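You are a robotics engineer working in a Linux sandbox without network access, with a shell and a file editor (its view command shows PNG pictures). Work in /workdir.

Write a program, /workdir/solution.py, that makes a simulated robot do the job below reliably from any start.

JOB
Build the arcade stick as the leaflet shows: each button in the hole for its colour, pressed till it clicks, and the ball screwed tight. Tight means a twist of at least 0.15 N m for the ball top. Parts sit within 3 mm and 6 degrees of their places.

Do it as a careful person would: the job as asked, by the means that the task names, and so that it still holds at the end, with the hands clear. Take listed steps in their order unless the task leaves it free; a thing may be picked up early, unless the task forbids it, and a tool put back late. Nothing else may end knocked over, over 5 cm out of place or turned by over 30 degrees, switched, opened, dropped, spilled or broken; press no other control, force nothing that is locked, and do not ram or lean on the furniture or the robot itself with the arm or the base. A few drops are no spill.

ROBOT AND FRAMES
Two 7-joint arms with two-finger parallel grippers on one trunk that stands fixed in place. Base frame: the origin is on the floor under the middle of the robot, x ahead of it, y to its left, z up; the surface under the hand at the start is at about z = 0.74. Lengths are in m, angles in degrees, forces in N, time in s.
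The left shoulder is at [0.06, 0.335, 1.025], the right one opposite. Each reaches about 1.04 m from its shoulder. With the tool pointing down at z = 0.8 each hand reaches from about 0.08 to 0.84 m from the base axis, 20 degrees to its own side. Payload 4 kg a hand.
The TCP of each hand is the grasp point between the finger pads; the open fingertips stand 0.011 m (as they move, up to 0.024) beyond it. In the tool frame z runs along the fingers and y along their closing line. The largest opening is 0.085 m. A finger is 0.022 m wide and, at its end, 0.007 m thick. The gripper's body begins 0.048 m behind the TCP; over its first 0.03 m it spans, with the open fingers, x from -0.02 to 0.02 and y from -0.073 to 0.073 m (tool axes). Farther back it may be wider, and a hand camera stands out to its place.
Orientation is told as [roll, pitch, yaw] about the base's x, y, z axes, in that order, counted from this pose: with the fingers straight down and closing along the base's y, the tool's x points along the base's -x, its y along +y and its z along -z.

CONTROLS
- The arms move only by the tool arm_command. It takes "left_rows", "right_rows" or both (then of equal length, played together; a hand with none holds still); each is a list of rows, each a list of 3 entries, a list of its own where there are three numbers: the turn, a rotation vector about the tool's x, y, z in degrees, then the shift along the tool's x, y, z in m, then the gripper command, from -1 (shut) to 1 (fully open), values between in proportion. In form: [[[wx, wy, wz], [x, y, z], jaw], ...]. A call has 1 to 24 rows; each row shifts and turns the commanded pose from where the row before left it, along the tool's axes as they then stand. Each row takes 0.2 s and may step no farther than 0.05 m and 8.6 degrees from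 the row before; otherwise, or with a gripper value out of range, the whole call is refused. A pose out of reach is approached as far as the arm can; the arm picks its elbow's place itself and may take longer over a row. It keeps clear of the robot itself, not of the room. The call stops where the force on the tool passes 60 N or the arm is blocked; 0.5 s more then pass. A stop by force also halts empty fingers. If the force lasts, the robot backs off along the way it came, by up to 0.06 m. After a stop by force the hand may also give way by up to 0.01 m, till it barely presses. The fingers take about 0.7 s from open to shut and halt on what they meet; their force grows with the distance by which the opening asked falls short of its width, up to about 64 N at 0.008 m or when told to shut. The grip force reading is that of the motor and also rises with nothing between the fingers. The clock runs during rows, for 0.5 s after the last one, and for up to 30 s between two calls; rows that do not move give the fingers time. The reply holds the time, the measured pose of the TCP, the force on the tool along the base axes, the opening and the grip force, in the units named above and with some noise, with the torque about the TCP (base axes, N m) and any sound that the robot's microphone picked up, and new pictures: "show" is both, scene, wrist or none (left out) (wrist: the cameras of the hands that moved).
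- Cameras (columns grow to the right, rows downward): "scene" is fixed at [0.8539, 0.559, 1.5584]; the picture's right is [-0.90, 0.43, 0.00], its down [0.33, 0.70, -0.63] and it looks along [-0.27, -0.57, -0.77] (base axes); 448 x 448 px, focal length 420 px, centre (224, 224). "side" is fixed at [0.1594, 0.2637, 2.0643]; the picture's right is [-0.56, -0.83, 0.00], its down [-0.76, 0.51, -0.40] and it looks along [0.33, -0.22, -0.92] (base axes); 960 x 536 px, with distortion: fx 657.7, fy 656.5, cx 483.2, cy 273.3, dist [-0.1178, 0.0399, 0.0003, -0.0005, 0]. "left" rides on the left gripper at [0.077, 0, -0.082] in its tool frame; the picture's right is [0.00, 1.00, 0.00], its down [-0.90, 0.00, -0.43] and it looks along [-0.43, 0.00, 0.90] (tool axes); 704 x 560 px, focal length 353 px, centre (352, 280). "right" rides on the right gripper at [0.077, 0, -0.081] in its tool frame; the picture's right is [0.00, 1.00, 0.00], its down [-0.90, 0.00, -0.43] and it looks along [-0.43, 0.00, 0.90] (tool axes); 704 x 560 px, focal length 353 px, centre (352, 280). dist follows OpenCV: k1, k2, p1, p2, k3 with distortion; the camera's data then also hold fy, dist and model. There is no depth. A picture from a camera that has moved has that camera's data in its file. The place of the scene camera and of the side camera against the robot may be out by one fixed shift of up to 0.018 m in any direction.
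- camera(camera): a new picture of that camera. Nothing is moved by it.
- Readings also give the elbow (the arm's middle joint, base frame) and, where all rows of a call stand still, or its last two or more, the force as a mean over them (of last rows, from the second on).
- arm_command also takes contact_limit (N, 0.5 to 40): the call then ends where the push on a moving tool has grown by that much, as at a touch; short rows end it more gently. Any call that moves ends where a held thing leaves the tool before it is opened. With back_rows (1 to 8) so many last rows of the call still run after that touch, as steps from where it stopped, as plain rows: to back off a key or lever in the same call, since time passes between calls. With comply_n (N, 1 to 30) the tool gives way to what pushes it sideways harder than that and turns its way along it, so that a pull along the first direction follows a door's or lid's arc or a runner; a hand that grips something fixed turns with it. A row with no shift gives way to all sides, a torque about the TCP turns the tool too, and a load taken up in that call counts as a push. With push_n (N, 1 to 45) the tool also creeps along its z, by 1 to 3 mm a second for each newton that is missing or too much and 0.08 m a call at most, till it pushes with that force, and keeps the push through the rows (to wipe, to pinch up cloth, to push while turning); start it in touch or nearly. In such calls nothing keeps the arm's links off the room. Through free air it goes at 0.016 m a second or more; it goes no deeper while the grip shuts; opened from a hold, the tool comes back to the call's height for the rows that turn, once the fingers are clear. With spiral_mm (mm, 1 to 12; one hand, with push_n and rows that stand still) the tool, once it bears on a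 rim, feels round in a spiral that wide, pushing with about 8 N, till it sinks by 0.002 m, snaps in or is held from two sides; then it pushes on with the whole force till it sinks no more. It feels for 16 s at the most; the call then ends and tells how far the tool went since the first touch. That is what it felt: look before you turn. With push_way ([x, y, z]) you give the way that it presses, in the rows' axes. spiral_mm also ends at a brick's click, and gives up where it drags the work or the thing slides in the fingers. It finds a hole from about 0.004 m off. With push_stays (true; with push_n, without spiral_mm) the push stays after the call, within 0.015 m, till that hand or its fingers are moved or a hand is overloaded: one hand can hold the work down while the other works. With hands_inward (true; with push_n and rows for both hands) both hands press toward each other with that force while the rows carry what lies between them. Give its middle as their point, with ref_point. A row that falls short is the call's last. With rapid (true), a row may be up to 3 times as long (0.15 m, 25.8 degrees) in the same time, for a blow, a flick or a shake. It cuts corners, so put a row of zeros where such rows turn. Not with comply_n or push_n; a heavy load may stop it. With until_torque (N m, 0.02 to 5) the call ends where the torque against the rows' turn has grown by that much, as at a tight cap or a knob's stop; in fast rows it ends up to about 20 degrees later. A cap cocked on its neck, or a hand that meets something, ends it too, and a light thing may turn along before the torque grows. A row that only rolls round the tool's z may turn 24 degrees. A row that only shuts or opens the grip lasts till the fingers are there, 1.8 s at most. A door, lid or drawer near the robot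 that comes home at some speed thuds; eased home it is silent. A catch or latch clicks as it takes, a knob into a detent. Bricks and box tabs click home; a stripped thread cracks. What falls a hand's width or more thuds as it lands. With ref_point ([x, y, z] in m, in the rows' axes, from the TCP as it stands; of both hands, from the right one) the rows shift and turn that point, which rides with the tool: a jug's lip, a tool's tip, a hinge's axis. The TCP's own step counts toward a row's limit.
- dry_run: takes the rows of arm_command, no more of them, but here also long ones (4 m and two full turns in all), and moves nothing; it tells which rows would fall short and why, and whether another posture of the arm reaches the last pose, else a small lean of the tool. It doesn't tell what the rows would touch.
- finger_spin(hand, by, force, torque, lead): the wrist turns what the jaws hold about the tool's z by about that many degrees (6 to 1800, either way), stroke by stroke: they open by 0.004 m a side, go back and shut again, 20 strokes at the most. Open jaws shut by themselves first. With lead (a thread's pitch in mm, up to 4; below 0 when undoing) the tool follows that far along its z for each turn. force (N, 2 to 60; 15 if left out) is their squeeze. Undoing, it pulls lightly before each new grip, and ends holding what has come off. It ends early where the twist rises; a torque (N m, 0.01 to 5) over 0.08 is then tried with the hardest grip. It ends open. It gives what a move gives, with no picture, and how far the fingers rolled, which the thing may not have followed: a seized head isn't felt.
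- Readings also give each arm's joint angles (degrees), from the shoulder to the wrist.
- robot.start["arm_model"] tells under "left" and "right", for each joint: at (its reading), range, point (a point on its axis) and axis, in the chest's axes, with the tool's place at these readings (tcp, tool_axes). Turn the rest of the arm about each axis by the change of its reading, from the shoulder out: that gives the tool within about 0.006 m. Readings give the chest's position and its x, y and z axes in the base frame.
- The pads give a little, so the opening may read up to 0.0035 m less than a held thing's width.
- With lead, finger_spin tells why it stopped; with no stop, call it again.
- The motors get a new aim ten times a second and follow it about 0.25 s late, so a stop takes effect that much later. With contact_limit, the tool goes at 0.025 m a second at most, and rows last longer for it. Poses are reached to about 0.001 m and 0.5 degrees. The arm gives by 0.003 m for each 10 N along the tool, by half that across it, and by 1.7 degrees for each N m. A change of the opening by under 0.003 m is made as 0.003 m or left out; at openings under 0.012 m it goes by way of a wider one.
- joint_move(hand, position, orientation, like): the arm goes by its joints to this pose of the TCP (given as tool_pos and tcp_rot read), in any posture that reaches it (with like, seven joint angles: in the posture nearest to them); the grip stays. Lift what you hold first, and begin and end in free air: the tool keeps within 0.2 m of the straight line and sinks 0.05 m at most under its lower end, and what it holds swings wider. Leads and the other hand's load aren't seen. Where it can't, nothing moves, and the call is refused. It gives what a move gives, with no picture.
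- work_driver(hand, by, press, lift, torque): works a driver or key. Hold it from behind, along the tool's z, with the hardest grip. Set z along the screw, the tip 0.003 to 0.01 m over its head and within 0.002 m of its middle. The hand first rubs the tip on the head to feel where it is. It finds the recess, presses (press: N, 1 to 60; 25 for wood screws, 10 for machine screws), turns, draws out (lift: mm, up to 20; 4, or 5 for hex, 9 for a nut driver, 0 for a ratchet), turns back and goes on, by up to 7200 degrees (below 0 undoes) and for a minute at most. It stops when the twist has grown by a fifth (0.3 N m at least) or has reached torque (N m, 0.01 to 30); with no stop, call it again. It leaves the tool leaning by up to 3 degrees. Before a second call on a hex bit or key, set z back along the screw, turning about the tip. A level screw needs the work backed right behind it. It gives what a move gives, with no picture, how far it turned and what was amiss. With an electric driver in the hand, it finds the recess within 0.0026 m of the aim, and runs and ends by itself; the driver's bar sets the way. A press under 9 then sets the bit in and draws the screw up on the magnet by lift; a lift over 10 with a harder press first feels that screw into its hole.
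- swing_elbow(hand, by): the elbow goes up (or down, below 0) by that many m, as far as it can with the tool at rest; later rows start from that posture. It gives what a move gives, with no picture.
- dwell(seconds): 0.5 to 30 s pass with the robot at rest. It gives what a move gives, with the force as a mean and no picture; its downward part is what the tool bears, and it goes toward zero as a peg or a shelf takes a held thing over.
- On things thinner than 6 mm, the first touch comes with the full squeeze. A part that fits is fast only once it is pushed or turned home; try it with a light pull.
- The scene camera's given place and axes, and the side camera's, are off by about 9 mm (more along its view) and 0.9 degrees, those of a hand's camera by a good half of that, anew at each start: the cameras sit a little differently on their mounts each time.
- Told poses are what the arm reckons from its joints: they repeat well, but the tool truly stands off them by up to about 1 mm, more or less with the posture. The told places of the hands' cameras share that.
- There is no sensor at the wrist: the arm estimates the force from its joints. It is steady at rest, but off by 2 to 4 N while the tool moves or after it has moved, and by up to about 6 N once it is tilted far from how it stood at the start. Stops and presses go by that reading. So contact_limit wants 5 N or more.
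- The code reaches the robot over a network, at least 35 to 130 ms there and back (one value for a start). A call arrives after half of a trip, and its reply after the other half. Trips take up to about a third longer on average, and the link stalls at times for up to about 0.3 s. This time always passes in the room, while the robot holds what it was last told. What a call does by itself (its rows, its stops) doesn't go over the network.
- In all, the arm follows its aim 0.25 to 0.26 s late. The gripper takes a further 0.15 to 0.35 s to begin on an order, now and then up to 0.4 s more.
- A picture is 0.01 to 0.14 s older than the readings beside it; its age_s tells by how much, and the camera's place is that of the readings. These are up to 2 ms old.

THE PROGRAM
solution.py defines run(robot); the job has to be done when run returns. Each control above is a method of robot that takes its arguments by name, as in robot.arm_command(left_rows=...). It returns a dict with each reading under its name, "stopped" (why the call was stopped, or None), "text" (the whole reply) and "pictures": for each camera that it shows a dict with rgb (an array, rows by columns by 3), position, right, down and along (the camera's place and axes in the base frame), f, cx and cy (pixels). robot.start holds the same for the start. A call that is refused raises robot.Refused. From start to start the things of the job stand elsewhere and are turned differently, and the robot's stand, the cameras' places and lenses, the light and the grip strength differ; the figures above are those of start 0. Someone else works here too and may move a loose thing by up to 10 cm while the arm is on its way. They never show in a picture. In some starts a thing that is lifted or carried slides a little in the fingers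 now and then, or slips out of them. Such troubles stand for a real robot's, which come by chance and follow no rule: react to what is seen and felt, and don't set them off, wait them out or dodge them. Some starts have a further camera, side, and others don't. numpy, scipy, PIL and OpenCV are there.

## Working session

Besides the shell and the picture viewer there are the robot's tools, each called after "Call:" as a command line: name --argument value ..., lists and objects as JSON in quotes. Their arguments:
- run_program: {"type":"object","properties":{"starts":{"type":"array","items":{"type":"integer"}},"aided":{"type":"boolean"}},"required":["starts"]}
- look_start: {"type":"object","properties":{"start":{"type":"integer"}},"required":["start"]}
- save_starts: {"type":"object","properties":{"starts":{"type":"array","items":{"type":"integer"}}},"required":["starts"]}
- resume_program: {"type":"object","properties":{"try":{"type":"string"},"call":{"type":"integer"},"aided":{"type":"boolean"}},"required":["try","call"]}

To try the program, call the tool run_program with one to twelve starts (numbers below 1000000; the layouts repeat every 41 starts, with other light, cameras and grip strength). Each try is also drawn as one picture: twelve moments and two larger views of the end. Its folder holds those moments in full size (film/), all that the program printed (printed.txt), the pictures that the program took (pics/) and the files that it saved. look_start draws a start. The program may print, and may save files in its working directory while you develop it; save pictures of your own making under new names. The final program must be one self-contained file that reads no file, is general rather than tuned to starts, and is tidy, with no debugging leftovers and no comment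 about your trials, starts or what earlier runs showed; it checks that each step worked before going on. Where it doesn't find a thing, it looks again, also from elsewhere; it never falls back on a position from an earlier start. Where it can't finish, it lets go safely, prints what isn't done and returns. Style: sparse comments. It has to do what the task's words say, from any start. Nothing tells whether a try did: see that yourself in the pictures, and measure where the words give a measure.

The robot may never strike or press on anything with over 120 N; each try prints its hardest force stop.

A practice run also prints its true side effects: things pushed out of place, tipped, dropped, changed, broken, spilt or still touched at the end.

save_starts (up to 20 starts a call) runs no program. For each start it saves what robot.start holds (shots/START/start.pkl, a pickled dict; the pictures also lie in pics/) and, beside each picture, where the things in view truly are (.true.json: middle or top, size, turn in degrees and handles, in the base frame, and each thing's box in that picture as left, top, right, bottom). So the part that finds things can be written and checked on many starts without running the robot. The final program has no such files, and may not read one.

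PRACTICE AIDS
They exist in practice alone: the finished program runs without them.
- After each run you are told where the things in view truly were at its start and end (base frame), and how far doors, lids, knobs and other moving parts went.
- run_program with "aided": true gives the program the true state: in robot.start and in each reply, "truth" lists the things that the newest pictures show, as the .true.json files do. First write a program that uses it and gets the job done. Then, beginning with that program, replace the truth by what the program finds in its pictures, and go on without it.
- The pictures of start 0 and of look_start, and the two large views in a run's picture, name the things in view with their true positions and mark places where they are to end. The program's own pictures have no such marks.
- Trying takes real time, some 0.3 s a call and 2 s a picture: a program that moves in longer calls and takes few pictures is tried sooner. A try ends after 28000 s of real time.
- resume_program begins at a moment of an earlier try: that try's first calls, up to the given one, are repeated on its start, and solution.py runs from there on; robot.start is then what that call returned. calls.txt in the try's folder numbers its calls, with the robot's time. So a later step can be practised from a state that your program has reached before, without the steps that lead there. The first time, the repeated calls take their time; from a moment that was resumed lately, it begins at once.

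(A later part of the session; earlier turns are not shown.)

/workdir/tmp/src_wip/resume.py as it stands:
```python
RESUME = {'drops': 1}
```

```bash
cd /workdir; cat src/c_arm.py
```

```text
class Arm:
    """One arm with its gripper and camera. Poses are those of the fingers as the camera sees them."""

    def __init__(self, robot, name):
        self.robot, self.name = robot, name
        self.side = 1 if name == 'left' else -1
        self.shoulder = np.array([0.06, 0.335 * self.side, 1.025])
        self.mount, self.offset = np.zeros(6), Pose(np.zeros(3), np.eye(3))
        self.reply, self.sounds = robot.start, []
        self.opening = OPEN
        self.aim = self.pose

    def reading(self, what):
        return self.reply[f'{self.name}_{what}']

    @property
    def pose(self):
        R = Rotation.from_euler('xyz', self.reading('tcp_rot'), degrees=True).as_matrix() @ DOWNWARD
        return Pose(np.array(self.reading('tool_pos')), R).then(self.offset)

    @property
    def width(self):
        return self.reading('width')

    @property
    def force(self):
        return np.array(self.reading('wrist_force'))

    def call(self, control, **arguments):
        try:
            self.reply = control(**arguments)
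        except self.robot.Refused as refusal:
            self.aim = self.pose
            raise Trouble(f'a call was refused: {refusal}')
        self.sounds += re.findall(r'heard:([^\n]*)', self.reply['text'])
        dev_reply(self)  #DEV

    def heard(self, sound):
        return any(sound in text for text in self.sounds)

    def bearing(self, point):
        return heading(point - self.shoulder)

    def yaws(self, point):
        """Yaws that keep the last joint within its range and the camera on the robot's side."""
        return self.bearing(point) + self.side * np.arange(20, 126, 5)

    def reaches(self, pose):
        return norm(pose.at((0, 0, -WRIST)) - self.shoulder) < 0.722

    def rows_to(self, pose, step):
        """Rows count in tenths of a millimetre and hundredths of a degree; each makes up for the one before."""
        start, end = (each.then(self.offset.inverse()) for each in (self.aim, pose))
        spin = start.toward(end)[3:]
        n = max(1, math.ceil(norm(end.p - start.p) / step), math.ceil(math.degrees(norm(spin)) / 8.3))
        at, rows = start, []
        for share in np.arange(1, n + 1) / n:
            gap = at.toward(Pose(start.p + share * (end.p - start.p), start.R @ turn(share * spin)))
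            shift, degrees = gap[:3].round(4), np.degrees(gap[3:]).round(2)
            at = at.nudged(np.concatenate([shift, np.radians(degrees)]))
            rows.append([degrees.tolist(), shift.tolist(), 2 * self.opening / OPEN - 1])
        self.aim = at.then(self.offset)
        return rows

    def turns_to(self, R):
        spin = Rotation.from_matrix(self.aim.R.T @ R).as_rotvec()
        n = max(1, math.ceil(math.degrees(norm(spin)) / 8))
        return [self.aim.R @ turn(spin * k / n) for k in range(1, n + 1)]

    def attempt(self, *poses, step=0.04, **options):
        """Goes through the poses; tells whether nothing stopped the arm."""
        rows = [row for pose in poses for row in self.rows_to(pose, step)]
        for k in range(0, len(rows), 24):
            self.call(self.robot.arm_command, **{f'{self.name}_rows': rows[k:k + 24]}, **options)
            if self.reply['stopped']:
                self.aim = self.pose
                return False
        return True

    def lower(self, pose, step, limit):
        """Goes straight down to the pose; tells whether it got there without a touch."""
        free = self.attempt(pose, step=step, contact_limit=limit)
        if not free:
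            self.aim = pose.shifted(UP * (self.pose.p[2] - pose.p[2]))
        return free

    def feel_down(self, force, spiral):
        """Pushes down and feels round for the way in."""
        self.attempt(self.aim, self.aim, push_n=force, spiral_mm=spiral, push_way=(-UP @ self.aim.R).tolist())
        self.aim = self.pose

    def move(self, *poses, step=0.04):
        """Goes through free air."""
        if not self.attempt(*poses, step=step):
            raise Trouble(f'the {self.name} arm was stopped: {self.reply["stopped"]}')
        if norm(self.pose.p - self.aim.p) > 0.008:
            self.aim = self.pose
            raise Trouble(f'the {self.name} arm fell short')

    def rise(self, height):
        """Straight up till the TCP is this high, and drawn in where that is out of reach."""
        if self.aim.p[2] < height - 0.002:
            way = [self.aim.shifted(UP * min(0.03, height - self.aim.p[2]))]
            top = self.aim.shifted(UP * (height - self.aim.p[2]))
            while not self.reaches(top):
                top = top.shifted(0.003 * unit((self.shoulder - top.p) * (1, 1, 0)))
            self.move(*way, top, step=0.025)

    def tuck_elbow(self):
        """Keeps the elbow over the line from shoulder to wrist, away from the walls."""
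        outward = self.side * unit(np.cross(UP, self.pose.at((0, 0, -WRIST)) - self.shoulder))
        if (self.reading('elbow') - self.shoulder) @ outward > 0.07:
            self.call(self.robot.swing_elbow, hand=self.name, by=0.15)

    def travel(self, pose):
        self.rise(min(CARRY_Z, pose.p[2]))
        self.tuck_elbow()
        self.move(pose)

    def trim(self):
        """Takes a share of the gap between aim and reading as an error of the reckoned aim."""
        self.aim = self.aim.nudged(0.3 * self.aim.toward(self.pose))

    def grip(self, opening):
        self.opening = min(max(opening, 0.0), OPEN)
        self.attempt(self.aim)

    def look(self, tag=''):
        self.attempt(self.aim, self.aim)
        self.trim()
        reply = self.robot.camera(camera=self.name)
        dev_look(self, reply['pictures'][self.name], tag, reply.get('truth'))  #DEV
        return View(reply['pictures'][self.name], self.pose, self.width, self.mount)

    def vantage(self, point, height, twist=25):
        """A pose from which the camera sees the point, leaning only as far as the reach needs."""
        bearing = self.bearing(point)
        for tilt in range(0, 50, 5):
            R = attitude(bearing, tilt) @ attitude(self.side * twist) @ DOWNWARD
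            pose = Pose(point - R @ (-0.01, 0, height), R)
            if self.reaches(pose):
                break
        return pose

    def park(self):
        self.travel(Pose(np.array([0.45, 0.34 * self.side, 1.0]), attitude(30 * self.side) @ DOWNWARD))


def gripper_points(width):
    """Points on what may touch first: pads, backings, linkages and the camera's body."""
    finger = [grid(np.linspace(*xs, 5), np.linspace(*ys, 3), zs[1] - np.array([0, 0.007, 0.015]))
              for xs, ys, zs in finger_boxes(width)[:2]]
    tip = tip_reach(width)
    finger += [grid((-0.014, 0, 0.014), [width / 2 + 0.022], [tip - 0.036]),
               grid((-0.02, 0, 0.02), (0.045, 0.07), [tip - 0.06]),
               grid((0.06, 0.08, 0.1), (0.008, 0.03, 0.05), [-0.07])]
    finger = np.vstack(finger)
    return np.vstack([finger, finger * (1, -1, 1)])


def gaps(points, parts, case):
    """Sideways and upward distance of each point from the case and from each cylinder of the parts."""
    sideways = [(abs(case.local(points)[:, :2]) - CASE_HALF).max(1)]
    upward = [points[:, 2] - case.p[2]]
    for kind, pose in parts:
        apart = np.linalg.norm(points[:, :2] - pose.p[:2], axis=1)
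        for radius, _, top in kind.stack[:, :3]:
            sideways.append(apart - radius)
            upward.append(points[:, 2] - pose.p[2] - top)
    return np.array(sideways), np.array(upward)


def gripping(kind, point, yaw, tilt):
    """The tool's pose that has the part between its pads, toward their lower corner."""
    R = attitude(yaw, tilt) @ DOWNWARD
    return Pose(point - R @ (0.01 * math.sin(math.radians(tilt)), 0, tip_reach(kind.width) - kind.bite), R)


def pivot(start, end, height):
    """The point at this height about which the tool has turned."""
    shift, R = end.then(start.inverse())
    return np.append(np.linalg.solve(np.eye(2) - R[:2, :2], shift[:2] + R[:2, 2] * height), height)


def at_carry_height(pose):
    return pose.shifted(UP * (CARRY_Z - pose.p[2]))
```

```bash
cd /workdir; cat src/d_job.py; cat src/dev.py; cat src/resume.py; cat tmp/mkresume.py
```

```text
Step = namedtuple('Step', 'kind colour hole hand')
STEPS = ([Step(SMALL, 'white', 8, 'left'), Step(SMALL, 'orange', 9, 'left')]
         + [Step(BIG, colour, hole, 'right') for hole, colour in
            enumerate(('blue', 'yellow', 'green', 'red', 'green', 'red', 'blue', 'yellow'))]
         + [Step(SLEEVE, 'black', None, 'left'), Step(WASHER, 'black', None, 'left'), Step(BALL, 'red', None, 'left')])

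# Heights of a part's foot over the panel: once it is in place, and from where on it may be let go.
SEATS = {BIG: -0.0174, SMALL: -0.0174, SLEEVE: 0.0, WASHER: 0.0, BALL: 0.027}
CAUGHT = {BIG: -0.0025, SMALL: -0.0025, SLEEVE: 0.02, WASHER: 0.02, BALL: 0.033}


# Where a hand looks for its parts: ahead, and out to its own side.
LOOKOUTS = ((0.63, 0.28), (0.6, 0.19), (0.62, 0.4), (0.75, 0.3), (0.48, 0.3), (0.78, 0.15), (0.48, 0.1), (0.63, 0.0))

Plan = namedtuple('Plan', 'cost part tilt pick_yaw place_yaw')


def named(step):
    return f'{step.colour} {step.kind.name}' + (f' in hole {step.hole + 1}' if step.hole is not None else '')


class Job:
    def __init__(self, robot):
        self.arms = {name: Arm(robot, name) for name in ('left', 'right')}
        self.arm = self.arms['right']
        self.case = None
        self.done = []
        self.decoys = []
        self.held = self.source = None

    def seat(self, step, above=0.0):
        place = SHAFT if step.hole is None else HOLES[step.hole]
        return self.case.at(place) + UP * (SEATS[step.kind] + step.kind.foot + above)

    def fitted(self):
        return [(POST, Pose(self.case.at(SHAFT), np.eye(3)))] + [
            (step.kind, Pose(self.seat(step), np.eye(3))) for step in self.done]

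    def filled(self):
        return [step.hole for step in self.done]

    # Looking

    def find_case(self):
        arm = self.arm
        for x, y in ((0.65, 0.05), (0.62, -0.05), (0.62, 0.15), (0.75, 0.05), (0.52, 0.05)):
            arm.travel(arm.vantage(np.array([x, y, PANEL_Z]), 0.25, 35))
            view = arm.look('case')
            case, share = fit_case(view, search_case(view), self.filled(), view.hidden())
            note('case', case.p, heading(case.R[:, 0]), share)  #DEV
            if share > 0.55:
                self.case = levelled(case)
                return
        raise Trouble('the case was not found')

    def calibrate(self):
        arm, views = self.arm, []
        for x, y, height, twist in ((0, 0.05, 0.2, 20), (-0.05, 0, 0.14, 75), (0, 0, 0.15, 135), (0, -0.05, 0.13, 25)):
            arm.travel(arm.vantage(self.case.p + (x, y, 0), height, twist))
            views.append(arm.look('calib'))
        mount, case, share = calibrate(views, levelled(self.case), self.filled(), self.fitted())
        if share < 0.75:
            self.case = None
            raise Trouble('the panel could not be measured')
        offset = Pose(finger_offset(views), np.eye(3))
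        arm.mount, arm.offset, arm.aim, self.case = mount, offset, arm.aim.then(offset), case
        note('calib', case.p, heading(case.R[:, 0]), share, mount[:3] * 1000, np.degrees(mount[3:]), offset.p * 1000, DEV['fingers'])  #DEV

    def track_case(self, view, parts=()):
        case, share = fit_case(view, self.case, self.filled(), view.hidden(self.fitted() + list(parts)))
        note('  track', (case.p - self.case.p) * 1000, share)  #DEV
        if share < 0.5:
            self.case = None
            raise Trouble('the case is not where it was')
        self.case = case

    def loose_parts(self, view):
        found = []
        for kind, colour in {step[:2] for step in STEPS[len(self.done):] if step.hand == self.arm.name}:
            level = TRAY_Z + kind.foot + (0.012 if kind is WASHER else 0)
            found += spot(view, kind, colour, level, self.case)
        parts = []
        for part in sorted(found, key=lambda part: -part.score):
            if all(norm(part.pose.p[:2] - other.pose.p[:2]) > 0.022 for other in parts):
                parts.append(part)
        return parts

    def measure_held(self, view, kind, floor=-1.0):
        sigma = spread((0.15, 0.3, 2), (0.2, 2 if kind is not BALL else 0.01, 0.01))
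        part, share = fit_part([(view, view.hidden(fingers=False))], kind, view.tool.then(self.held), sigma,
                               (4, 2, 1.5), floor)
        change = view.tool.then(self.held).inverse().then(part)  #DEV
        note('  held', change.p * 1000, Rotation.from_matrix(change.R).as_rotvec(degrees=True)[:2], share)  #DEV
        self.held = view.tool.inverse().then(part)
        return part

    def height_over_seat(self, step):
        """Looks at the part in its place; it has to be there, and upright."""
        view = self.arm.look('placed')
        seat = Pose(self.seat(step), np.eye(3))
        self.track_case(view, [(step.kind, seat)])
        seat = Pose(self.seat(step, 0.001), np.eye(3))
        part, share = fit_part([(view, view.hidden())], step.kind, seat, spread((0.3, 0.3, 3), (3, 3, 0.01)),
                               (8, 4, 2, 1.5), self.case.p[2] + 0.0005)
        note('  placed', (part.p - self.seat(step)) * 1000, lean(part.R[:, 2]), share, self.arm.sounds)  #DEV
        return part.p[2] - self.seat(step)[2]

    # Planning

    def room(self, step, tool):
        """How far the tool can go down from this pose, with room to let go."""
        points = tool.at(np.vstack([gripper_points(step.kind.width + extra) for extra in (0, 0.004)]))
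        parts = [part for part in self.fitted() if step.hole is not None or part[0] in (BIG, SMALL)]
        sideways, upward = gaps(points, parts, self.case)
        return upward[sideways < 0.001].min(initial=1.0) - 0.001

    def plans(self, step, part, others):
        arm, kind, seat = self.arm, step.kind, self.seat(step)
        fingers = gripper_points(kind.width + SPARE)
        for tilt in range(0, 41, 4):
            picks, places = [], []
            for k, yaw in enumerate(arm.yaws(part.pose.p)):
                tool = gripping(kind, part.pose.p, yaw, tilt)
                if arm.reaches(at_carry_height(tool)):
                    clear = np.maximum(*gaps(tool.at(fingers), others + self.fitted(), self.case)).min()
                    picks.append((3000 * max(0, 0.004 - clear) + 0.05 * k, yaw))
            for k, yaw in enumerate(arm.yaws(seat)):
                tool = gripping(kind, seat, yaw, tilt)
                if arm.reaches(at_carry_height(tool)):
                    short = -self.room(step, tool) if step.hole is not None else 0
                    places.append((80000 * max(0, short - 0.006) ** 2 + 0.05 * k, yaw))
            if picks and places:
                yield Plan(min(picks)[0] + min(places)[0] + 0.12 * tilt, part, tilt, min(picks)[1], min(places)[1])

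    def choose(self, step):
        arm = self.arm
        arm.opening = OPEN
        for x, y in LOOKOUTS:
            arm.travel(arm.vantage(np.array([x, arm.side * y, TRAY_Z]), 0.19, 20))
            parts = self.loose_parts(arm.look('survey'))
            note('  seen', ' '.join('%s/%s(%.3f,%.3f)%.2f' % (p.kind.name[:3], p.colour[:3], *p.pose.p[:2], p.score) for p in parts))  #DEV
            plans = [plan for part in parts
                     if part[:2] == step[:2] and all(norm(part.pose.p - decoy) > 0.01 for decoy in self.decoys)
                     for plan in self.plans(step, part, [(p.kind, p.pose) for p in parts if p is not part])]
            if plans:
                return min(plans, key=lambda plan: plan.cost)
        self.decoys.clear()
        raise Trouble('it was not found within reach')

    # Handling

    def close_look(self, step, pose):
        view = self.arm.look('pre')
        for part in spot(view, step.kind, step.colour, pose.p[2], self.case):
            if norm(part.pose.p - pose.p) < 0.008:
                note('  near', (part.pose.p - pose.p) * 1000, part.score)  #DEV
                return (view, view.hidden()), Pose(part.pose.p, pose.R)
        self.decoys.append(pose.p)
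        raise Trouble('it is no longer where it was')

    def fetch(self, step, plan):
        arm, kind = self.arm, step.kind
        part = Pose(plan.part.pose.p, attitude(plan.pick_yaw))
        note('  plan', plan.cost, plan.tilt, plan.pick_yaw, plan.place_yaw)  #DEV
        arm.opening = kind.width + SPARE
        arm.travel(at_carry_height(gripping(kind, part.p, plan.pick_yaw, plan.tilt)))
        far, part = self.close_look(step, part)
        arm.move(gripping(kind, part.p + UP * 0.03, plan.pick_yaw, plan.tilt), step=0.025)
        near, part = self.close_look(step, part)
        before = part  #DEV
        part, share = fit_part([far, near], kind, part, spread((3, 3, 3), (0.01,) * 3), (4, 3, 2, 1.5))
        note('  both', (part.p - before.p) * 1000, part.p, share)  #DEV
        tool = gripping(kind, part.p, plan.pick_yaw, plan.tilt)
        arm.move(tool.shifted(UP * 0.027))
        if not arm.lower(tool, 0.005, 8):
            raise Trouble('the fingers met something')
        arm.grip(0.0 if kind is BALL else kind.width - SQUEEZE)
        note('  grip', arm.width * 1000, arm.reading('gripper_force'), arm.reading('wrist_force'))  #DEV
        self.held, self.source = arm.pose.inverse().then(part), tool
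        self.check_hold(kind)
        arm.move(arm.aim.shifted(UP * 0.024), step=0.008)
        arm.rise(CARRY_Z)
        self.check_hold(kind)

    def check_hold(self, kind):
        if abs(self.arm.width - kind.width) > 0.0035:
            self.held = None
            raise Trouble('it is not between the fingers')

    def holding(self, step, yaw, foot):
        """The tool's pose that has the held part upright over its place, its foot this high over the panel."""
        return Pose(self.seat(step, foot - SEATS[step.kind]), attitude(yaw)).then(self.held.inverse())

    def foot_height(self, kind):
        """How high the highest point of the held part's foot is over the panel."""
        foot = self.arm.pose.then(self.held).at(min(kind.stack[0, 0], 0.008) * ring(12) - kind.foot * UP)
        return foot[:, 2].max() - self.case.p[2]

    def insert(self, step, yaw):
        arm, kind = self.arm, step.kind
        rim = SHAFT_HEIGHT if step.hole is None else 0.0
        arm.move(at_carry_height(self.holding(step, yaw, rim)))
        self.check_hold(kind)
        view = arm.look('high')
        self.track_case(view, [(kind, self.measure_held(view, kind))])
        for _ in range(4):
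            arm.move(self.holding(step, yaw, rim + 0.008), step=0.015)
            view = arm.look('low')
            self.track_case(view, [(kind, self.measure_held(view, kind))])
            errors = []  #DEV
            for height in (0.005, 0.003, 0.0012):
                arm.move(self.holding(step, yaw, rim + height))
                errors.append((arm.pose.then(self.held).at(-kind.foot * UP) - self.seat(step, rim + height - SEATS[kind] - kind.foot)) * 1000)  #DEV
            lowest = max(rim - self.room(step, self.holding(step, yaw, rim)), SEATS[kind] + 0.002)
            free = arm.lower(self.holding(step, yaw, lowest), 0.003, 7)
            note('  err', errors[-1], 'lowered', free, self.foot_height(kind) * 1000)  #DEV
            if not free and self.foot_height(kind) > CAUGHT[kind]:
                arm.feel_down(8, 5)
            view = arm.look('in')
            self.check_hold(kind)
            part = self.measure_held(view, kind, self.case.p[2] if step.hole is not None else -1)
            note('  in', free, 'lowest', lowest * 1000, 'foot', self.foot_height(kind) * 1000, (part.p - self.seat(step)) * 1000, arm.reading('wrist_force'))  #DEV
            if self.foot_height(kind) < CAUGHT[kind]:
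                return
        raise Trouble('it did not go in')

    def release(self, kind):
        self.arm.grip(kind.width + 0.004)
        self.held = None
        self.arm.move(self.arm.aim.shifted(UP * 0.03), step=0.01)

    def press(self, step):
        arm, cap = self.arm, self.seat(step) + UP * step.kind.top
        for tilt in range(0, 41, 4):
            R = attitude(arm.yaws(cap)[0], tilt) @ DOWNWARD
            tool = Pose(cap - R @ (0.009 if tilt else 0, 0, tip_reach(0)), R)
            if arm.reaches(tool.shifted(UP * 0.045)):
                break
        arm.opening = 0.0
        arm.move(tool.shifted(UP * 0.04))
        self.height_over_seat(step)
        arm.move(tool.shifted(UP * 0.015), step=0.015)
        arm.lower(tool.shifted(-UP * 0.004), 0.003, 6)
        rest = arm.force
        log = []  #DEV
        touch = arm.pose  #DEV
        for _ in range(12):
            push = arm.force - rest
            if arm.heard('snap') or push[2] > 48:
                break
            arm.attempt(arm.aim.shifted(push * (0.0002, 0.0002, 0) - UP * 0.005), step=0.003)
            log.append((arm.force - rest).round().astype(int).tolist() + [round(float(arm.pose.p[2] - tool.p[2]) * 1000, 1)])  #DEV
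        note('  press', tilt, (touch.p - tool.p) * 1000, log, arm.sounds)  #DEV
        arm.move(tool.shifted(UP * 0.04), step=0.01)
        self.height_over_seat(step)  #DEV

    def screw(self, step):
        """Turns the ball about the shaft stroke by stroke; the tool leans only as far as the reach needs."""
        arm, centre = self.arm, self.seat(step, 0.002)
        bearing = arm.bearing(centre)

        def around(turns):
            return [Pose(centre - R @ (0, 0, tip_reach(BALL.width) - 0.008), R) for R in turns]

        for tilt in range(0, 41, 4):
            half = 52.5 if tilt < 10 else 37.5
            stroke = [attitude(bearing + yaw, tilt) @ attitude(arm.side * (half + 22)) @ DOWNWARD
                      for yaw in np.arange(half, -half - 1, -7.5)]
            if all(arm.reaches(pose) for pose in around(stroke)):
                break
        note('  strokes', len(stroke), tilt)  #DEV
        self.held = None
        arm.grip(BALL.width + SPARE)
        halts = 0
        for _ in range(40):
            arm.move(*around(arm.turns_to(stroke[0])))
            arm.grip(0.0)
            self.check_hold(BALL)
            start = arm.pose
            free = arm.attempt(*[pose.shifted(-0.001 * UP) for pose in around(stroke[1:])], until_torque=0.3)
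            self.check_hold(BALL)
            turned = abs(heading(arm.pose.then(start.inverse()).R[:, 0]))
            note('  stroke', free, turned, arm.reading('wrist_torque'), arm.force, arm.reading('gripper_force'), (pivot(start, arm.pose, centre[2]) - centre) * 1000, arm.sounds)  #DEV
            if free:
                centre = (centre + pivot(start, arm.pose, centre[2])) / 2
            arm.grip(BALL.width + SPARE)
            halts = halts + 1 if turned < 25 else 0
            if halts == 2:
                arm.move(arm.aim.shifted(UP * 0.03), step=0.01)
                return
        raise Trouble('the ball did not come tight')

    def let_go(self, kind):
        """Puts back what is still held."""
        self.arm.rise(CARRY_Z)
        if self.held is not None:
            self.arm.move(at_carry_height(self.source))
            self.arm.lower(self.source, 0.005, 6)
            self.release(kind)

    def carry_out(self, step):
        if self.arm.name != step.hand:
            self.arm.park()
            self.arm = self.arms[step.hand]
        if self.case is None:
            self.find_case()
        if not self.arm.mount.any():
            self.calibrate()
        note('STEP', named(step), 't', self.arm.reply['clock'], 'call', DEV['calls'], 'look', DEV['looks'] + 1)  #DEV
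        DEV['step'] = step  #DEV
        plan = self.choose(step)
        self.fetch(step, plan)
        self.arm.sounds.clear()
        self.insert(step, plan.place_yaw)
        if step.kind is BALL:
            self.screw(step)
        else:
            self.release(step.kind)
        if step.hole is not None:
            self.press(step)
        else:
            self.height_over_seat(step)

    def build(self):
        for step in STEPS[len(self.done):]:
            for _ in range(4):
                try:
                    self.carry_out(step)
                    self.done.append(step)
                    break
                except Trouble as trouble:
                    note('TROUBLE', trouble)  #DEV
                    print(f'The {named(step)}: {trouble}.')
                    self.let_go(step.kind)
            else:
                return


def run(robot):
    job = Job(robot)
    dev_resume(job)  #DEV
    try:
        job.build()
        job.arm.park()
    except Trouble as trouble:
        print(f'Stopped: {trouble}.')
    for step in STEPS[len(job.done):]:
        print(f'Not done: the {named(step)}.')
import pickle
DEV = {'calls': 0, 'looks': 0}
np.set_printoptions(precision=2, suppress=True, linewidth=200)
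def note(*a):
    with open('my_log.txt', 'a') as f:
        print(*[('%.2f' % x if isinstance(x, float) else np.array2string(x, precision=4 if abs(x).max() < 1.2 and x.size == 3 and x[2] > 0.7 else 2, floatmode='fixed') if isinstance(x, np.ndarray) else x) for x in a], file=f)
def dev_reply(arm):
    DEV['calls'] += 1
    r = arm.reply
    with open('my_calls.txt', 'a') as f:
        extra = [l[:400] for l in r['text'].split('\n') if not l.startswith(('clock', 'left_', 'right_', 'chest', 'truth', 'left joints', 'right joints'))]
        print(DEV['calls'], r['clock'], arm.name[0], arm.reading('tool_pos'), arm.reading('tcp_rot'), 'e', (arm.pose.p - arm.aim.p) * 1000, 'F', arm.reading('wrist_force'), arm.reading('wrist_torque'), 'w', arm.width, arm.reading('gripper_force'), arm.reading('joint angles'), arm.reading('elbow'), extra, file=f)
def dev_look(arm, picture, tag, truth=None):
    DEV['calls'] += 1; DEV['looks'] += 1
    job = DEV.get('job')
    p = dict(picture); p['rgb'] = cv2.imencode('.png', np.ascontiguousarray(picture['rgb']))[1]
    state = dict(case=job.case and tuple(job.case), held=job.held and tuple(job.held), done=[DEV['steps'].index(s) for s in job.done], step=DEV.get('step') and DEV['steps'].index(DEV['step']), hand=arm.name, call=DEV['calls'], offset=arm.offset.p.tolist(), truth=truth)
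    pickle.dump((p, tuple(arm.pose), arm.width, arm.mount, state), open('my_%03d_%s.pkl' % (DEV['looks'], tag), 'wb'))
    note(' look', DEV['looks'], tag)


def dev_resume(job):
    DEV['job'], DEV['steps'] = job, list(STEPS)
    if RESUME and 'first' in RESUME:
        STEPS[:] = STEPS[RESUME['first']:]
    elif RESUME and 'drops' in RESUME:
        job.build = lambda: dev_drops(job)
    elif RESUME:
        job.case = Pose(*map(np.array, RESUME['case']))
        job.done = STEPS[:RESUME['done']]
        job.arm = job.arms[RESUME['hand']]
        for name, (mount, offset) in RESUME['arms'].items():
            arm = job.arms[name]
            arm.mount, arm.offset = np.array(mount), Pose(np.array(offset), np.eye(3))
            arm.aim = arm.pose
            arm.opening = min(OPEN, arm.width)


def dev_drops(job):
    """Drops every part somewhere along its way, then takes pictures."""
    rng = np.random.default_rng(int(job.arm.pose.p[0] * 1e4))
    job.arm.park()
    for hand in ('left', 'right'):
        job.arm = arm = job.arms[hand]
        if job.case is None:
            job.find_case()
        job.calibrate()
        for step in [s for s in STEPS if s.hand == hand]:
            DEV['step'] = step
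            try:
                plan = job.choose(step)
                job.fetch(step, plan)
                goal = at_carry_height(job.holding(step, plan.place_yaw, 0))
                gap = arm.aim.toward(goal) * rng.uniform(0.3, 1.0)
                rows = arm.rows_to(arm.aim.nudged(gap), 0.04)
                for row in rows[-3:]:
                    row[2] = 1.0
                arm.opening = OPEN
                arm.call(arm.robot.arm_command, **{hand + '_rows': rows})
                job.held = None
                note('DROP', named(step), arm.pose.p, arm.sounds)
                arm.sounds.clear()
                at = arm.pose.p * (1, 1, 0) + UP * 0.77
                arm.travel(arm.vantage(at, 0.17, 20))
                arm.look('drop')
                arm.travel(arm.vantage(at, 0.17, 100))
                arm.look('drop')
            except Trouble as trouble:
                note('TROUBLE', trouble)
                job.let_go(step.kind)
        arm.park()
RESUME = {'case': [[0.6147394059631182, -0.003589401170638413, 0.795], [[-0.9811091978206284, 0.19345475427541928, 0.0], [-0.19345475427541928, -0.9811091978206284, -0.0], [-0.0, 0.0, 0.9999999999999999]]], 'arms': {'left': [[-0.0005882720636378622, -0.006415078293871007, -0.0012926480580611483, 0.001464971303509592, 0.012654595637634977, 0.010374638385611618], [-0.0004336191376425528, -0.0013566878288581925, 4.635808437791766e-06]], 'right': [[0.0012577088093354025, 0.004171391538202715, 0.008630490893907763, -0.009955625183578473, -0.005911966543488449, 0.002277783759143228], [0.00012808379874106225, 6.413303894920141e-05, 0.00024298666296441654]]}, 'done': 0, 'hand': 'right'}
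"""usage: mkresume.py RUN LOOK [first_step]  -> src/resume.py (state at that look); no args: none; '- N': start at step N"""
import sys,glob,pickle,re,numpy as np
if len(sys.argv)<2: st=None
elif sys.argv[1]=='-': st=dict(first=int(sys.argv[2]))
else:
    run,n=sys.argv[1],int(sys.argv[2]); arms={}
    for f in sorted(glob.glob(f'runs/{run}/my_[0-9]*.pkl')):
        k=int(f.split('_')[-2])
        if k>n: break
        p,tool,w,m,s=pickle.load(open(f,'rb')); last=s
        if m.any(): arms[s['hand']]=[m.tolist(),list(s.get('offset',[0,0,0]))]
    cal=[l for l in open(f'runs/{run}/my_log.txt') if l.startswith('calib')]
    for h,l in zip(('left','right'),cal):
        if h in arms and not any(arms[h][1]): arms[h][1]=[float(x)/1000 for x in re.findall(r'\[([^\]]*)\]',l)[-1].split()]
    st=dict(case=[x.tolist() for x in last['case']],arms=arms,done=len(last['done']),hand=last['hand'])
    print('look',n,'call',last['call'],'done',st['done'])
open('src/resume.py','w').write('RESUME = %r\n'%(st,))
```

```bash
cd /workdir; ls runs | tr '\n' ' '; echo; cat > tmp/heldstats.py <<'E'
import glob,re,sys,numpy as np
for d in sorted(glob.glob('runs/01[3-6]_*')):
    try: L=open(d+'/my_log.txt').read().split('\n')
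    except: continue
    step=None;tag=None
    for l in L:
        if l.startswith('STEP'): step=l[5:32]
        if l.startswith(' look'): tag=l.split()[1:]
        if l.startswith('  held'):
            g=re.findall(r'\[([^\]]*)\]',l); p=np.array(g[0].split(),float); r=np.array(g[1].split(),float); sh=float(l.split()[-1])
            if tag[-1]!='in' and (abs(p).max()>1.3 or abs(r).max()>3 or sh<0.5): print(d[5:],step,tag,p,r,sh)
E
python tmp/heldstats.py | head -50; grep -h placed runs/016_*/my_log.txt | awk '{print}' | head -30; sed -n 28,34p runs/016_start18/my_calls.txt | cut -c1-520
```

```text
003_start0 004_start0 004_start12 004_start2 004_start8 005_start0 006_start0 007_start21 007_start3 007_start7 008_start0 008_start7 009_start11 009_start3 010_start11 010_start3 011_start11 011_start3 012_start3 013_start11 013_start3 014_start1 014_start2 014_start4 014_start5 014_start6 014_start8 015_start5 016_start10 016_start13 016_start14 016_start15 016_start16 016_start17 016_start18 016_start19 016_start20 016_start9 017_start15 017_start3 017_start7 018_start3 019_start7 020_start15 
013_start3 dust washer black None t 57 ['13', 'high'] [ 0.06 -0.56  1.48] [0.   1.37] 0.74
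014_start1 button blue 6 t 357.10 call ['62', 'high'] [ 0.15 -0.93  1.39] [-0.01  0.48] 0.82
014_start2 button blue 0 t 122.30 call ['24', 'high'] [ 0.01 -0.06 -0.18] [0.   2.29] 0.35
014_start2 button blue 0 t 122.30 call ['25', 'low'] [-0.14  0.07 -0.39] [-0.   -3.25] 0.72
014_start2 button blue 6 t 369.90 call ['60', 'high'] [-0.   -0.39 -1.78] [0.03 0.21] 0.69
014_start2 ball top red None t 510.30  ['82', 'high'] [0.0049 0.1105 0.8245] [0. 0.] 0.41
014_start2 ball top red None t 510.30  ['83', 'low'] [ 0.02 -0.05  0.39] [0. 0.] 0.4
014_start4 button green 2 t 212.90 cal ['36', 'high'] [-0.03  0.14 -1.44] [-0.03 -0.53] 0.58
014_start4 button red 3 t 262.30 call  ['42', 'high'] [ 0.01  0.09 -0.35] [-0.01  3.45] 0.42
014_start4 button red 3 t 262.30 call  ['43', 'low'] [-0.04 -0.02 -0.67] [0.01 4.29] 0.56
014_start4 button blue 6 t 391.30 call ['60', 'high'] [-0.05  0.11 -1.17] [-0.    4.02] 0.42
014_start6 button green 2 t 196.10 cal ['38', 'high'] [-0.1   0.23 -1.41] [-0.05 -0.95] 0.61
014_start8 small button orange 9 t 61. ['14', 'high'] [-0.01 -0.44 -0.49] [-0.04  2.2 ] 0.36
014_start8 button red 5 t 339.00 call  ['57', 'high'] [-0.02 -0.02  0.27] [0.02 0.2 ] 0.35
014_start8 button red 5 t 339.00 call  ['58', 'low'] [-0.02  0.19 -1.1 ] [0.03 1.28] 0.47
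016_start13 green button in hole 5 t 31 ['64', 'high'] [ 0.   -0.12  0.24] [-0.01  0.47] 0.41
016_start13 green button in hole 5 t 31 ['65', 'low'] [-0.01  0.09  0.37] [ 0.   -0.27] 0.47
016_start14 red button in hole 4 t 270. ['53', 'high'] [ 0.0334 -0.4119  0.8661] [-0.03 -2.61] 0.48
016_start14 red ball top t 587.50 call  ['108', 'high'] [-0.04 -0.18  0.26] [ 0. -0.] 0.47
016_start17 black dust washer t 558.20  ['108', 'low'] [0.01 0.07 0.26] [-0.    1.01] 0.18
016_start17 black dust washer t 558.20  ['110', 'low'] [ 0.02 -0.21  0.37] [0.   0.95] 0.28
016_start17 black dust washer t 558.20  ['112', 'low'] [-0.02 -0.34 -0.15] [-0.01 -0.99] 0.23
016_start9 black sleeve t 107.00 call  ['93', 'high'] [-0.04 -0.15 -1.24] [-0.01  1.  ] 0.47
 look 15 placed
  placed [-0.0421  0.1070  0.9817] 0.76 0.80 []
 look 16 placed
  placed [-0.06  0.16  0.28] 0.59 0.81 [' snap']
 look 23 placed
  placed [-0.07  0.38  1.65] 0.34 0.83 []
 look 24 placed
  placed [-0.06  0.17  0.36] 1.18 0.78 [' snap']
 look 35 placed
  placed [-0.07  0.15  1.71] 1.36 0.91 []
 look 36 placed
  placed [-0.08  0.04  0.38] 1.17 0.92 [' snap']
 look 43 placed
  placed [ 0.02 -0.05  1.82] 0.82 0.90 []
 look 44 placed
  placed [0.06 0.02 0.39] 0.92 0.94 [' snap']
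 look 51 placed
  placed [ 0.01 -0.22  1.21] 0.93 0.91 []
 look 52 placed
  placed [-0.01  0.05 -0.01] 1.19 0.87 [' snap']
 look 59 placed
  placed [-0.1040  0.1117  1.0230] 0.93 0.88 []
 look 60 placed
  placed [-0.02  0.15 -0.25] 1.14 0.82 [' snap']
 look 67 placed
  placed [-0.11 -0.02  1.24] 0.97 0.90 []
 look 68 placed
  placed [-0.04  0.10  0.07] 1.40 0.89 [' snap']
 look 75 placed
  placed [-0.22  0.25  1.22] 0.87 0.83 []
36 52.2 l [0.6121, 0.4076, 0.8132] [-0.2, -11.8, 27.7] e [-0.12  0.31  0.25] F [-1.6, 1.5, -0.3] [-0.09, -0.28, -0.12] w 0.0309 0.1 [-16.3, 42.9, -16.9, 93.8, 27.3, 36.5, 136.2] [0.3321, 0.415, 1.3339] []
37 53.6 l [0.612, 0.4077, 0.8825] [-0.2, -11.9, 27.7] e [-0.19  0.43 -0.37] F [0.1, 1.1, 1.2] [-0.15, 0.07, -0.09] w 0.0853 0.0 [-18.7, 37.2, -20.9, 90.0, 24.2, 46.1, 139.7] [0.297, 0.4159, 1.361] []
38 55.1 l [0.6209, 0.2793, 0.9334] [0.0, 0.1, 14.7] e [ 0.16  1.01 -0.35] F [-0.1, 1.7, -1.3] [-0.19, -0.03, -0.02] w 0.0853 0.0 [-9.1, 42.8, -28.2, 69.4, 19.6, 72.6, 146.8] [0.3389, 0.3809, 1.336] []
39 56.2 l [0.621, 0.279, 0.9335] [-0.1, 0.1, 14.7] e [ 0.26  0.71 -0.25] F [-1.9, 0.4, -1.1] [-0.1, -0.3, -0.01] w 0.0853 0.1 [-9.2, 42.7, -28.3, 69.5, 19.5, 72.4, 146.8] [0.3389, 0.3809, 1.336] []
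41 58.3 l [0.6209, 0.279, 0.9334] [-0.1, 0.1, 14.7] e [ 0.08  0.5  -0.28] F [-0.1, -0.1, -0.3] [-0.01, 0.03, -0.06] w 0.0853 0.0 [-5.6, 41.4, -20.8, 69.7, 14.2, 71.4, 150.4] [0.3349, 0.3629, 1.3421] ['left hand out of reach, approached as far as the arm can: row 1']
42 59.5 l [0.5907, 0.1898, 0.9336] [0.3, 0.0, 5.1] e [ 0.16 -0.02 -0.12] F [-0.1, 0.1, 0.1] [-0.04, 0.02, -0.11] w 0.0853 0.0 [2.2, 40.0, -23.7, 73.1, 16.2, 70.2, 148.5] [0.3281, 0.3262, 1.3491] []
43 60.6 l [0.5902, 0.1899, 0.9335] [0.1, 0.1, 5.2] e [-0.34  0.08 -0.22] F [-2.2, 0.3, -1.2] [-0.04, -0.24, -0.05] w 0.0853 0.1 [2.0, 40.0, -23.8, 73.3, 16.1, 70.1, 148.5] [0.3279, 0.3269, 1.3488] []
```

```bash
cd /workdir; sed -n 18,27p runs/016_start18/my_calls.txt | cut -c1-620; cat > tmp/placedstats.py <<'E'
import glob,re,sys,numpy as np,collections
S=collections.defaultdict(list)
for d in sorted(glob.glob('runs/'+sys.argv[1]+'_*')):
    try: L=open(d+'/my_log.txt').read().split('\n')
    except: continue
    step=None;tag=None
    for l in L:
        if l.startswith('STEP'): step=' '.join(l.split()[1:3])
        if l.startswith('  placed'):
            g=re.findall(r'\[([^\]]*)\]',l); p=np.array(g[0].split(),float); t=l.split(']')[1].split()
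            key=(step if 'button' not in l+step and 'small' not in step else 'button', 'snap' in l)
            S[key].append([*p,float(t[0]),float(t[1])])
for k,v in S.items():
    v=np.array(v); print(k,len(v)); print('  min',v.min(0).round(2),'med',np.median(v,0).round(2),'max',v.max(0).round(2))
E
python tmp/placedstats.py 016
```

```text
25 31.8 l [0.6123, 0.4074, 0.8122] [0.0, -12.1, 27.7] e [-0.31 -0.19 -0.15] F [-1.6, -0.7, 0.2] [0.13, -0.1, -0.18] w 0.0347 0.0 [-15.4, 42.8, -15.7, 94.0, 26.8, 35.8, 136.4] [0.333, 0.4109, 1.3351] []
27 33.2 l [0.6123, 0.4072, 0.8098] [0.0, -12.1, 27.7] e [ 0.02 -0.09 -0.19] F [-1.1, -1.2, 0.7] [0.16, -0.15, -0.1] w 0.0347 0.0 [-15.3, 43.0, -15.6, 94.1, 26.9, 35.6, 136.3] [0.3341, 0.4111, 1.3339] []
28 35.0 l [0.6123, 0.4072, 0.7829] [0.0, -12.1, 27.7] e [ 0.01 -0.1  -0.1 ] F [-3.2, -0.5, 0.6] [0.06, -0.44, -0.12] w 0.0347 0.1 [-14.4, 45.6, -14.1, 95.0, 28.3, 32.1, 134.6] [0.3489, 0.4101, 1.32] []
29 36.8 l [0.6121, 0.4075, 0.783] [0.0, -12.1, 27.2] e [-0.19  0.2  -0.  ] F [-2.3, 0.5, 0.7] [-0.05, -0.32, -0.11] w 0.0265 26.7 [-14.6, 45.6, -14.3, 95.0, 28.5, 32.0, 135.1] [0.3479, 0.411, 1.32] []
30 38.2 l [0.6125, 0.4073, 0.8073] [0.0, -12.1, 27.2] e [0.2  0.   0.27] F [-2.1, 1.8, 1.9] [-0.27, -0.25, -0.29] w 0.0265 27.5 [-15.6, 43.3, -16.0, 94.2, 27.5, 35.3, 136.2] [0.335, 0.413, 1.3317] []
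31 39.7 l [0.6121, 0.4071, 0.8833] [0.0, -12.1, 27.2] e [-0.22 -0.21  0.41] F [-0.9, 0.6, -1.5] [0.04, -0.15, -0.13] w 0.0265 27.3 [-17.3, 36.7, -18.8, 90.1, 22.8, 45.6, 141.2] [0.2969, 0.4101, 1.3629] []
32 42.4 l [0.6989, 0.0601, 0.8828] [0.1, -11.9, -1.3] e [-25.7   99.96  -0.03] F [-0.7, -0.5, -0.7] [0.06, -0.09, -0.05] w 0.0207 0.1 [15.1, 55.2, -25.3, 54.0, 28.9, 65.0, 142.5] [0.394, 0.2459, 1.2669] ['stopped in row 10 (left hand): the held thing left the tool; the commanded pose is now the measured one']
33 44.9 l [0.6118, 0.4072, 0.8826] [-0.4, -11.8, 27.2] e [-0.4  -0.07 -0.27] F [-1.6, -0.2, -1.0] [0.05, -0.2, -0.15] w 0.0207 0.0 [-19.5, 37.3, -22.0, 90.0, 24.8, 46.1, 139.8] [0.297, 0.42, 1.361] []
34 49.5 l [0.6122, 0.407, 0.7821] [-0.2, -11.8, 27.7] e [-0.04 -0.3  -0.9 ] F [-1.7, 0.2, 1.5] [-0.01, -0.21, -0.18] w 0.0207 0.0 [-15.0, 45.8, -14.9, 94.8, 28.6, 32.4, 134.7] [0.3488, 0.4129, 1.3191] []
35 50.8 l [0.6122, 0.4071, 0.7823] [-0.2, -11.8, 27.7] e [-0.04 -0.2  -0.7 ] F [-1.8, 0.2, 1.5] [-0.02, -0.21, -0.18] w 0.0309 0.0 [-15.0, 45.8, -14.9, 94.8, 28.6, 32.4, 134.7] [0.3488, 0.4129, 1.3191] []
('button', False) 80
  min [-0.22 -0.48  0.53  0.03  0.67] med [-0.06 -0.01  1.5   0.81  0.84] max [0.19 0.51 2.28 6.55 0.96]
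('button', True) 80
  min [-0.12 -0.32 -0.41  0.06  0.69] med [0.   0.02 0.23 0.99 0.84] max [0.29 0.23 1.78 8.5  0.98]
('black sleeve', False) 7
  min [-0.07 -0.19 -0.37  0.62  0.55] med [-0.05 -0.15  0.96  1.3   0.58] max [-0.    0.09  1.32  2.71  0.64]
('black dust', False) 6
  min [-0.11 -0.34 -1.39  1.23  0.4 ] med [ 0.02 -0.08 -0.42  1.72  0.68] max [0.09 0.96 0.4  3.33 0.77]
('red ball', False) 6
  min [-0.14 -0.29 -0.58  0.2   0.89] med [-0.02 -0.18 -0.42  0.33  0.92] max [ 0.08 -0.13  0.25  1.14  0.98]
```

```bash
cd /workdir; cat tmp/t3.py; cat tmp/v.py; cat tmp/t2.py | head -60; cat tmp/mkinspect.py | head -40
```

```text
exec(open('tmp/v.py').read())
KN={'arcade button':BIG,'small arcade button':SMALL,'shaft sleeve':SLEEVE,'dust washer':WASHER,'ball top':BALL}
def sets():
  for run in ('018_start3','019_start7','020_start15'):
    P=pickle.load(open(f'tmp/P_{run.split("start")[1]}.pkl','rb'))
    for k,c in enumerate(P):
        vs=views(run,'ins%d'%k); c=np.array(c)
        t=[t for v in vs for t in v.truth if norm(np.array(t['centre'])-c)<0.003][0]; kind=KN[t['name']]
        if kind in (SLEEVE,WASHER): colour='black'
        else:
            def amount(col):
                return sum(v.coloured(col)[u[1]-12:u[1]+12,u[0]-12:u[0]+12].mean() for v in vs for u in [v.project(c).round().astype(int)])
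            colour=('orange' if c[1]<0.2 else 'white') if kind is SMALL else max(['red','green','blue','yellow'],key=amount)
        yield run,k,vs,t,kind,colour,c
def screen(v,p):
    h=v.hidden([(POST,Pose(v.case.at(SHAFT),np.eye(3)))])
    if not over(v.case,p): v.cover(h,v.case.at(grid(*[(-half,half) for half in CASE_HALF],(TABLE_Z-PANEL_Z,0))),1)
    return h
def main(quiet=False):
  res=[]; ims=[]
  for run,k,vs,t,kind,colour,c in sets():
    t0=time.time(); sights=[(v,screen(v,c)) for v in vs]
    f=examine(sights,kind,colour,vs[0].case,c+(0.005,-0.004,0))
    if f is None: print(run[9:],k,kind.name,colour,t['tilt'],'NONE',max([s for p,s in DEV['fits']],default=0)); continue
    mid=f.pose.at(UP*((0.0275 if kind in BUTTONS else kind.foot+kind.top)/2-kind.foot))
    other=max([s for p,s in DEV['fits'] if lean(f.pose.R.T@p.R[:,2])>20],default=0)
    bad=min(abs(lean(f.pose.R[:,2])-t['tilt']),abs(180-lean(f.pose.R[:,2])-t['tilt']) if colour=='black' else 99)>4 and kind is not BALL
    if bad or not quiet: print(run[9:],k,kind.name[:6],colour,t['tilt'],'%.0f'%lean(f.pose.R[:,2]),((mid-c)*1000).round(1),'%.2f/%.2f'%(f.score,other),'BAD' if bad else '')
    res.append((run,k,kind.name,colour,tuple(f.pose),t,bad))
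    if bad: ims+=[draw(v,[(f.pose,part_marks(kind,f.pose,v.camera.p)[0][::2])],around(v,c,53),2) for v in vs]
  pickle.dump(res,open('tmp/tumbled.pkl','wb'))
  if ims: sheet(ims,6)
if __name__=='__main__': main(len(sys.argv)>1)
import pickle,sys,time,json,glob
DEV={}
exec(open('/workdir/src/a_core.py').read()); exec(open('/workdir/src/b_view.py').read())
np.set_printoptions(precision=2,suppress=True,linewidth=170)
def tool_of(l,h): return Pose(np.array(l[h+'_tool_pos']),Rotation.from_euler('xyz',l[h+'_tcp_rot'],degrees=True).as_matrix()@DOWNWARD)
def old(run,name,h,mount=np.zeros(6)):
    p,l,t=pickle.load(open(f'runs/{run}/my_{name}.pkl','rb'))
    v=View(p,tool_of(l,h),l[h+'_width'],mount); v.truth=t; return v
def shot(s,h):
    l=pickle.load(open(f'shots/{s}/start.pkl','rb')); v=View(l['pictures'][h],tool_of(l,h),l[h+'_width'],np.zeros(6))
    v.truth=json.load(open(f'shots/{s}/pics/000_{h}.true.json'))['things']; return v
def draw(v,items,box=None,s=3,gamma=0.8):
    box=box or (0,0,704,560)
    im=cv2.resize((255*(v.rgb[box[1]:box[3],box[0]:box[2]]/255)**gamma).astype(np.uint8),None,fx=s,fy=s,interpolation=cv2.INTER_CUBIC)
    for pose,X in items:
        for p in v.project(pose.at(X)): cv2.circle(im,(int((p[0]-box[0]+.5)*s*16),int((p[1]-box[1]+.5)*s*16)),14,(255,0,255),-1,cv2.LINE_AA,4)
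    return cv2.rotate(im,cv2.ROTATE_180)
def sheet(ims,nc,name='tmp/a.png'):
    while len(ims)%nc: ims.append(np.zeros_like(ims[0]))
    cv2.imwrite(name,np.vstack([np.hstack(ims[i:i+nc]) for i in range(0,len(ims),nc)])[:,:,::-1])
exec(open('/workdir/src/c_arm.py').read()); exec(open('/workdir/src/d_job.py').read())
SL=STEPS[10]
def note(*a): print(*a)
def load(run,n):
    f=glob.glob(f'runs/{run}/my_{n:03d}_*.pkl')[0] if isinstance(n,int) else n
    p,tool,w,m,st=pickle.load(open(f,'rb')); p['rgb']=cv2.imdecode(p['rgb'],1)
    v=View(p,Pose(*tool),w,m); v.case=st['case'] and Pose(*st['case']); v.held=st['held'] and Pose(*st['held']); v.done=[STEPS[i] for i in st['done']]
    v.step=STEPS[st['step']] if st.get('step') is not None else SL if run.startswith('009') else STEPS[len(v.done)] if len(v.done)<13 else None; v.tag=f.split('_')[-1][:-4]; v.n=int(f.split('_')[-2]); v.hand=st['hand']; v.call=st['call']; v.run=run; v.truth=st.get('truth'); return v
def views(run,*tags): return [load(run,f) for f in sorted(glob.glob(f'runs/{run}/my_[0-9]*.pkl')) if f.split('_')[-1][:-4] in tags]
def around(v,p,r=75):
    u=np.clip(v.project(p).round().astype(int),r,(704-r,560-r)); return (u[0]-r,u[1]-r,u[0]+r,u[1]+r)
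exec(open('tmp/v.py').read())
# detection on the start pictures
K={'arcade button':(BIG,('red','yellow','green','blue')),'small arcade button':(SMALL,('white','orange')),'ball top':(BALL,('red',)),'shaft sleeve':(SLEEVE,('black',)),'dust washer':(WASHER,('black',))}
R={}
for s in range(0,40,2):
  for h in ('left','right'):
    v=shot(s,h); hid=v.hidden()
    for name,(kind,cols) in K.items():
        T=[t for t in v.truth if t['name']==name]
        z=TRAY_Z+kind.foot+(0.012 if kind is WASHER else 0)
        t0=time.time(); F=[f for c in cols for f in spot(v,kind,c,z)]
        P=[np.array([*t['centre'][:2],z]) for t in T]
        vis=[not hid[v.pixels(v.project(p+0.02*ring(8)))].any() for p in P]
        for f in F:
            d=min([norm(f.pose.p-p) for p in P]+[9])
            R.setdefault((name,f.colour,bool(d<0.018)),[]).append((*f.score,s,h=='left',*f.pose.p[:2]))
        for p,ok in zip(P,vis):
            if ok and min([norm(f.pose.p-p) for f in F]+[9])>0.018: print('missed',s,h,name,p)
for k in sorted(R):
    a=np.array(R[k]); 
    print(k,len(a),'score',np.percentile(a[:,0],[0,10,50,90,100]),'share',np.percentile(a[:,1],[0,10,50,90,100]),a[a[:,0].argmin() if k[2] else a[:,0].argmax(),2:])
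import sys,subprocess,glob,pickle,re
run=sys.argv[1]
n=len(glob.glob(f'runs/{run}/my_[0-9]*.pkl'))
subprocess.run(['python','tmp/mkresume.py',run,str(n)])
P={'3':[(.567,.184,.746),(.614,.153,.741),(.572,-.163,.754),(.676,-.309,.76),(.742,-.002,.756),(.476,-.185,.754),(.57,-.38,.761),(.395,-.004,.756),(.704,-.326,.758),(.538,.216,.757),(.507,.108,.754),(.692,.078,.757)],
'7':[(.503,.042,.808),(.518,.063,.796),(.723,-.156,.754),(.564,-.315,.761),(.607,-.151,.756),(.53,-.295,.76),(.779,-.174,.756),(.641,-.147,.754),(.566,-.157,.754),(.77,-.092,.756),(.516,.175,.753),(.543,.115,.757)],
'15':[(.688,.174,.753),(.633,.297,.745),(.594,-.166,.755),(.516,-.152,.756),(.62,-.008,.798),(.571,-.236,.76),(.324,-.224,.756),(.689,-.115,.756),(.615,-.226,.758),(.548,-.145,.756),(.496,.123,.753),(.597,.39,.757),(.647,.128,.756)]}[run.split('start')[1]]
old=open('tmp/src_016/resume.py').read()
body=''.join(open(f'tmp/src_016/{f}').read() for f in ('a_core.py',))+open('src/resume.py').read()+''.join(open(f'tmp/src_016/{f}').read() for f in ('dev.py','b_view.py','c_arm.py','d_job.py'))
body+='''
def run(robot):
    job = Job(robot); dev_resume(job)
    for hand in ('left','right'):
        arm = job.arm = job.arms[hand]; arm.opening = OPEN
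        for k,p in enumerate(%r):
            if (p[1] > 0.02) != (hand == 'left'): continue
            for twist in ((20, 90, 160) if k %% 2 else (160, 90, 20)):
                try:
                    pose = arm.vantage(np.array(p), 0.13, twist)
                    if abs(lean(pose.R.T @ arm.aim.R @ np.array([[0,0,1],[0,1,0],[1,0,0]])[:,2][:] * 0 + UP)) == 0 and (pose.R[:,0] @ arm.aim.R[:,0]) < -0.3: arm.travel(arm.vantage(np.array(p), 0.13, 90))
                    arm.travel(pose.nudged(np.array([0.02,0,0,0,0,0])))
                    arm.look('ins%%d' %% k)
                except Trouble as t: note('TROUBLE', k, twist, t)
        arm.travel(arm.vantage(np.array(p)*0+(0.5,arm.side*0.3,0.76), 0.2, 80)); arm.park()
'''%(P,)
open('solution.py','w').write(body)
pickle.dump(P,open(f'tmp/P_{run.split("start")[1]}.pkl','wb'))
```

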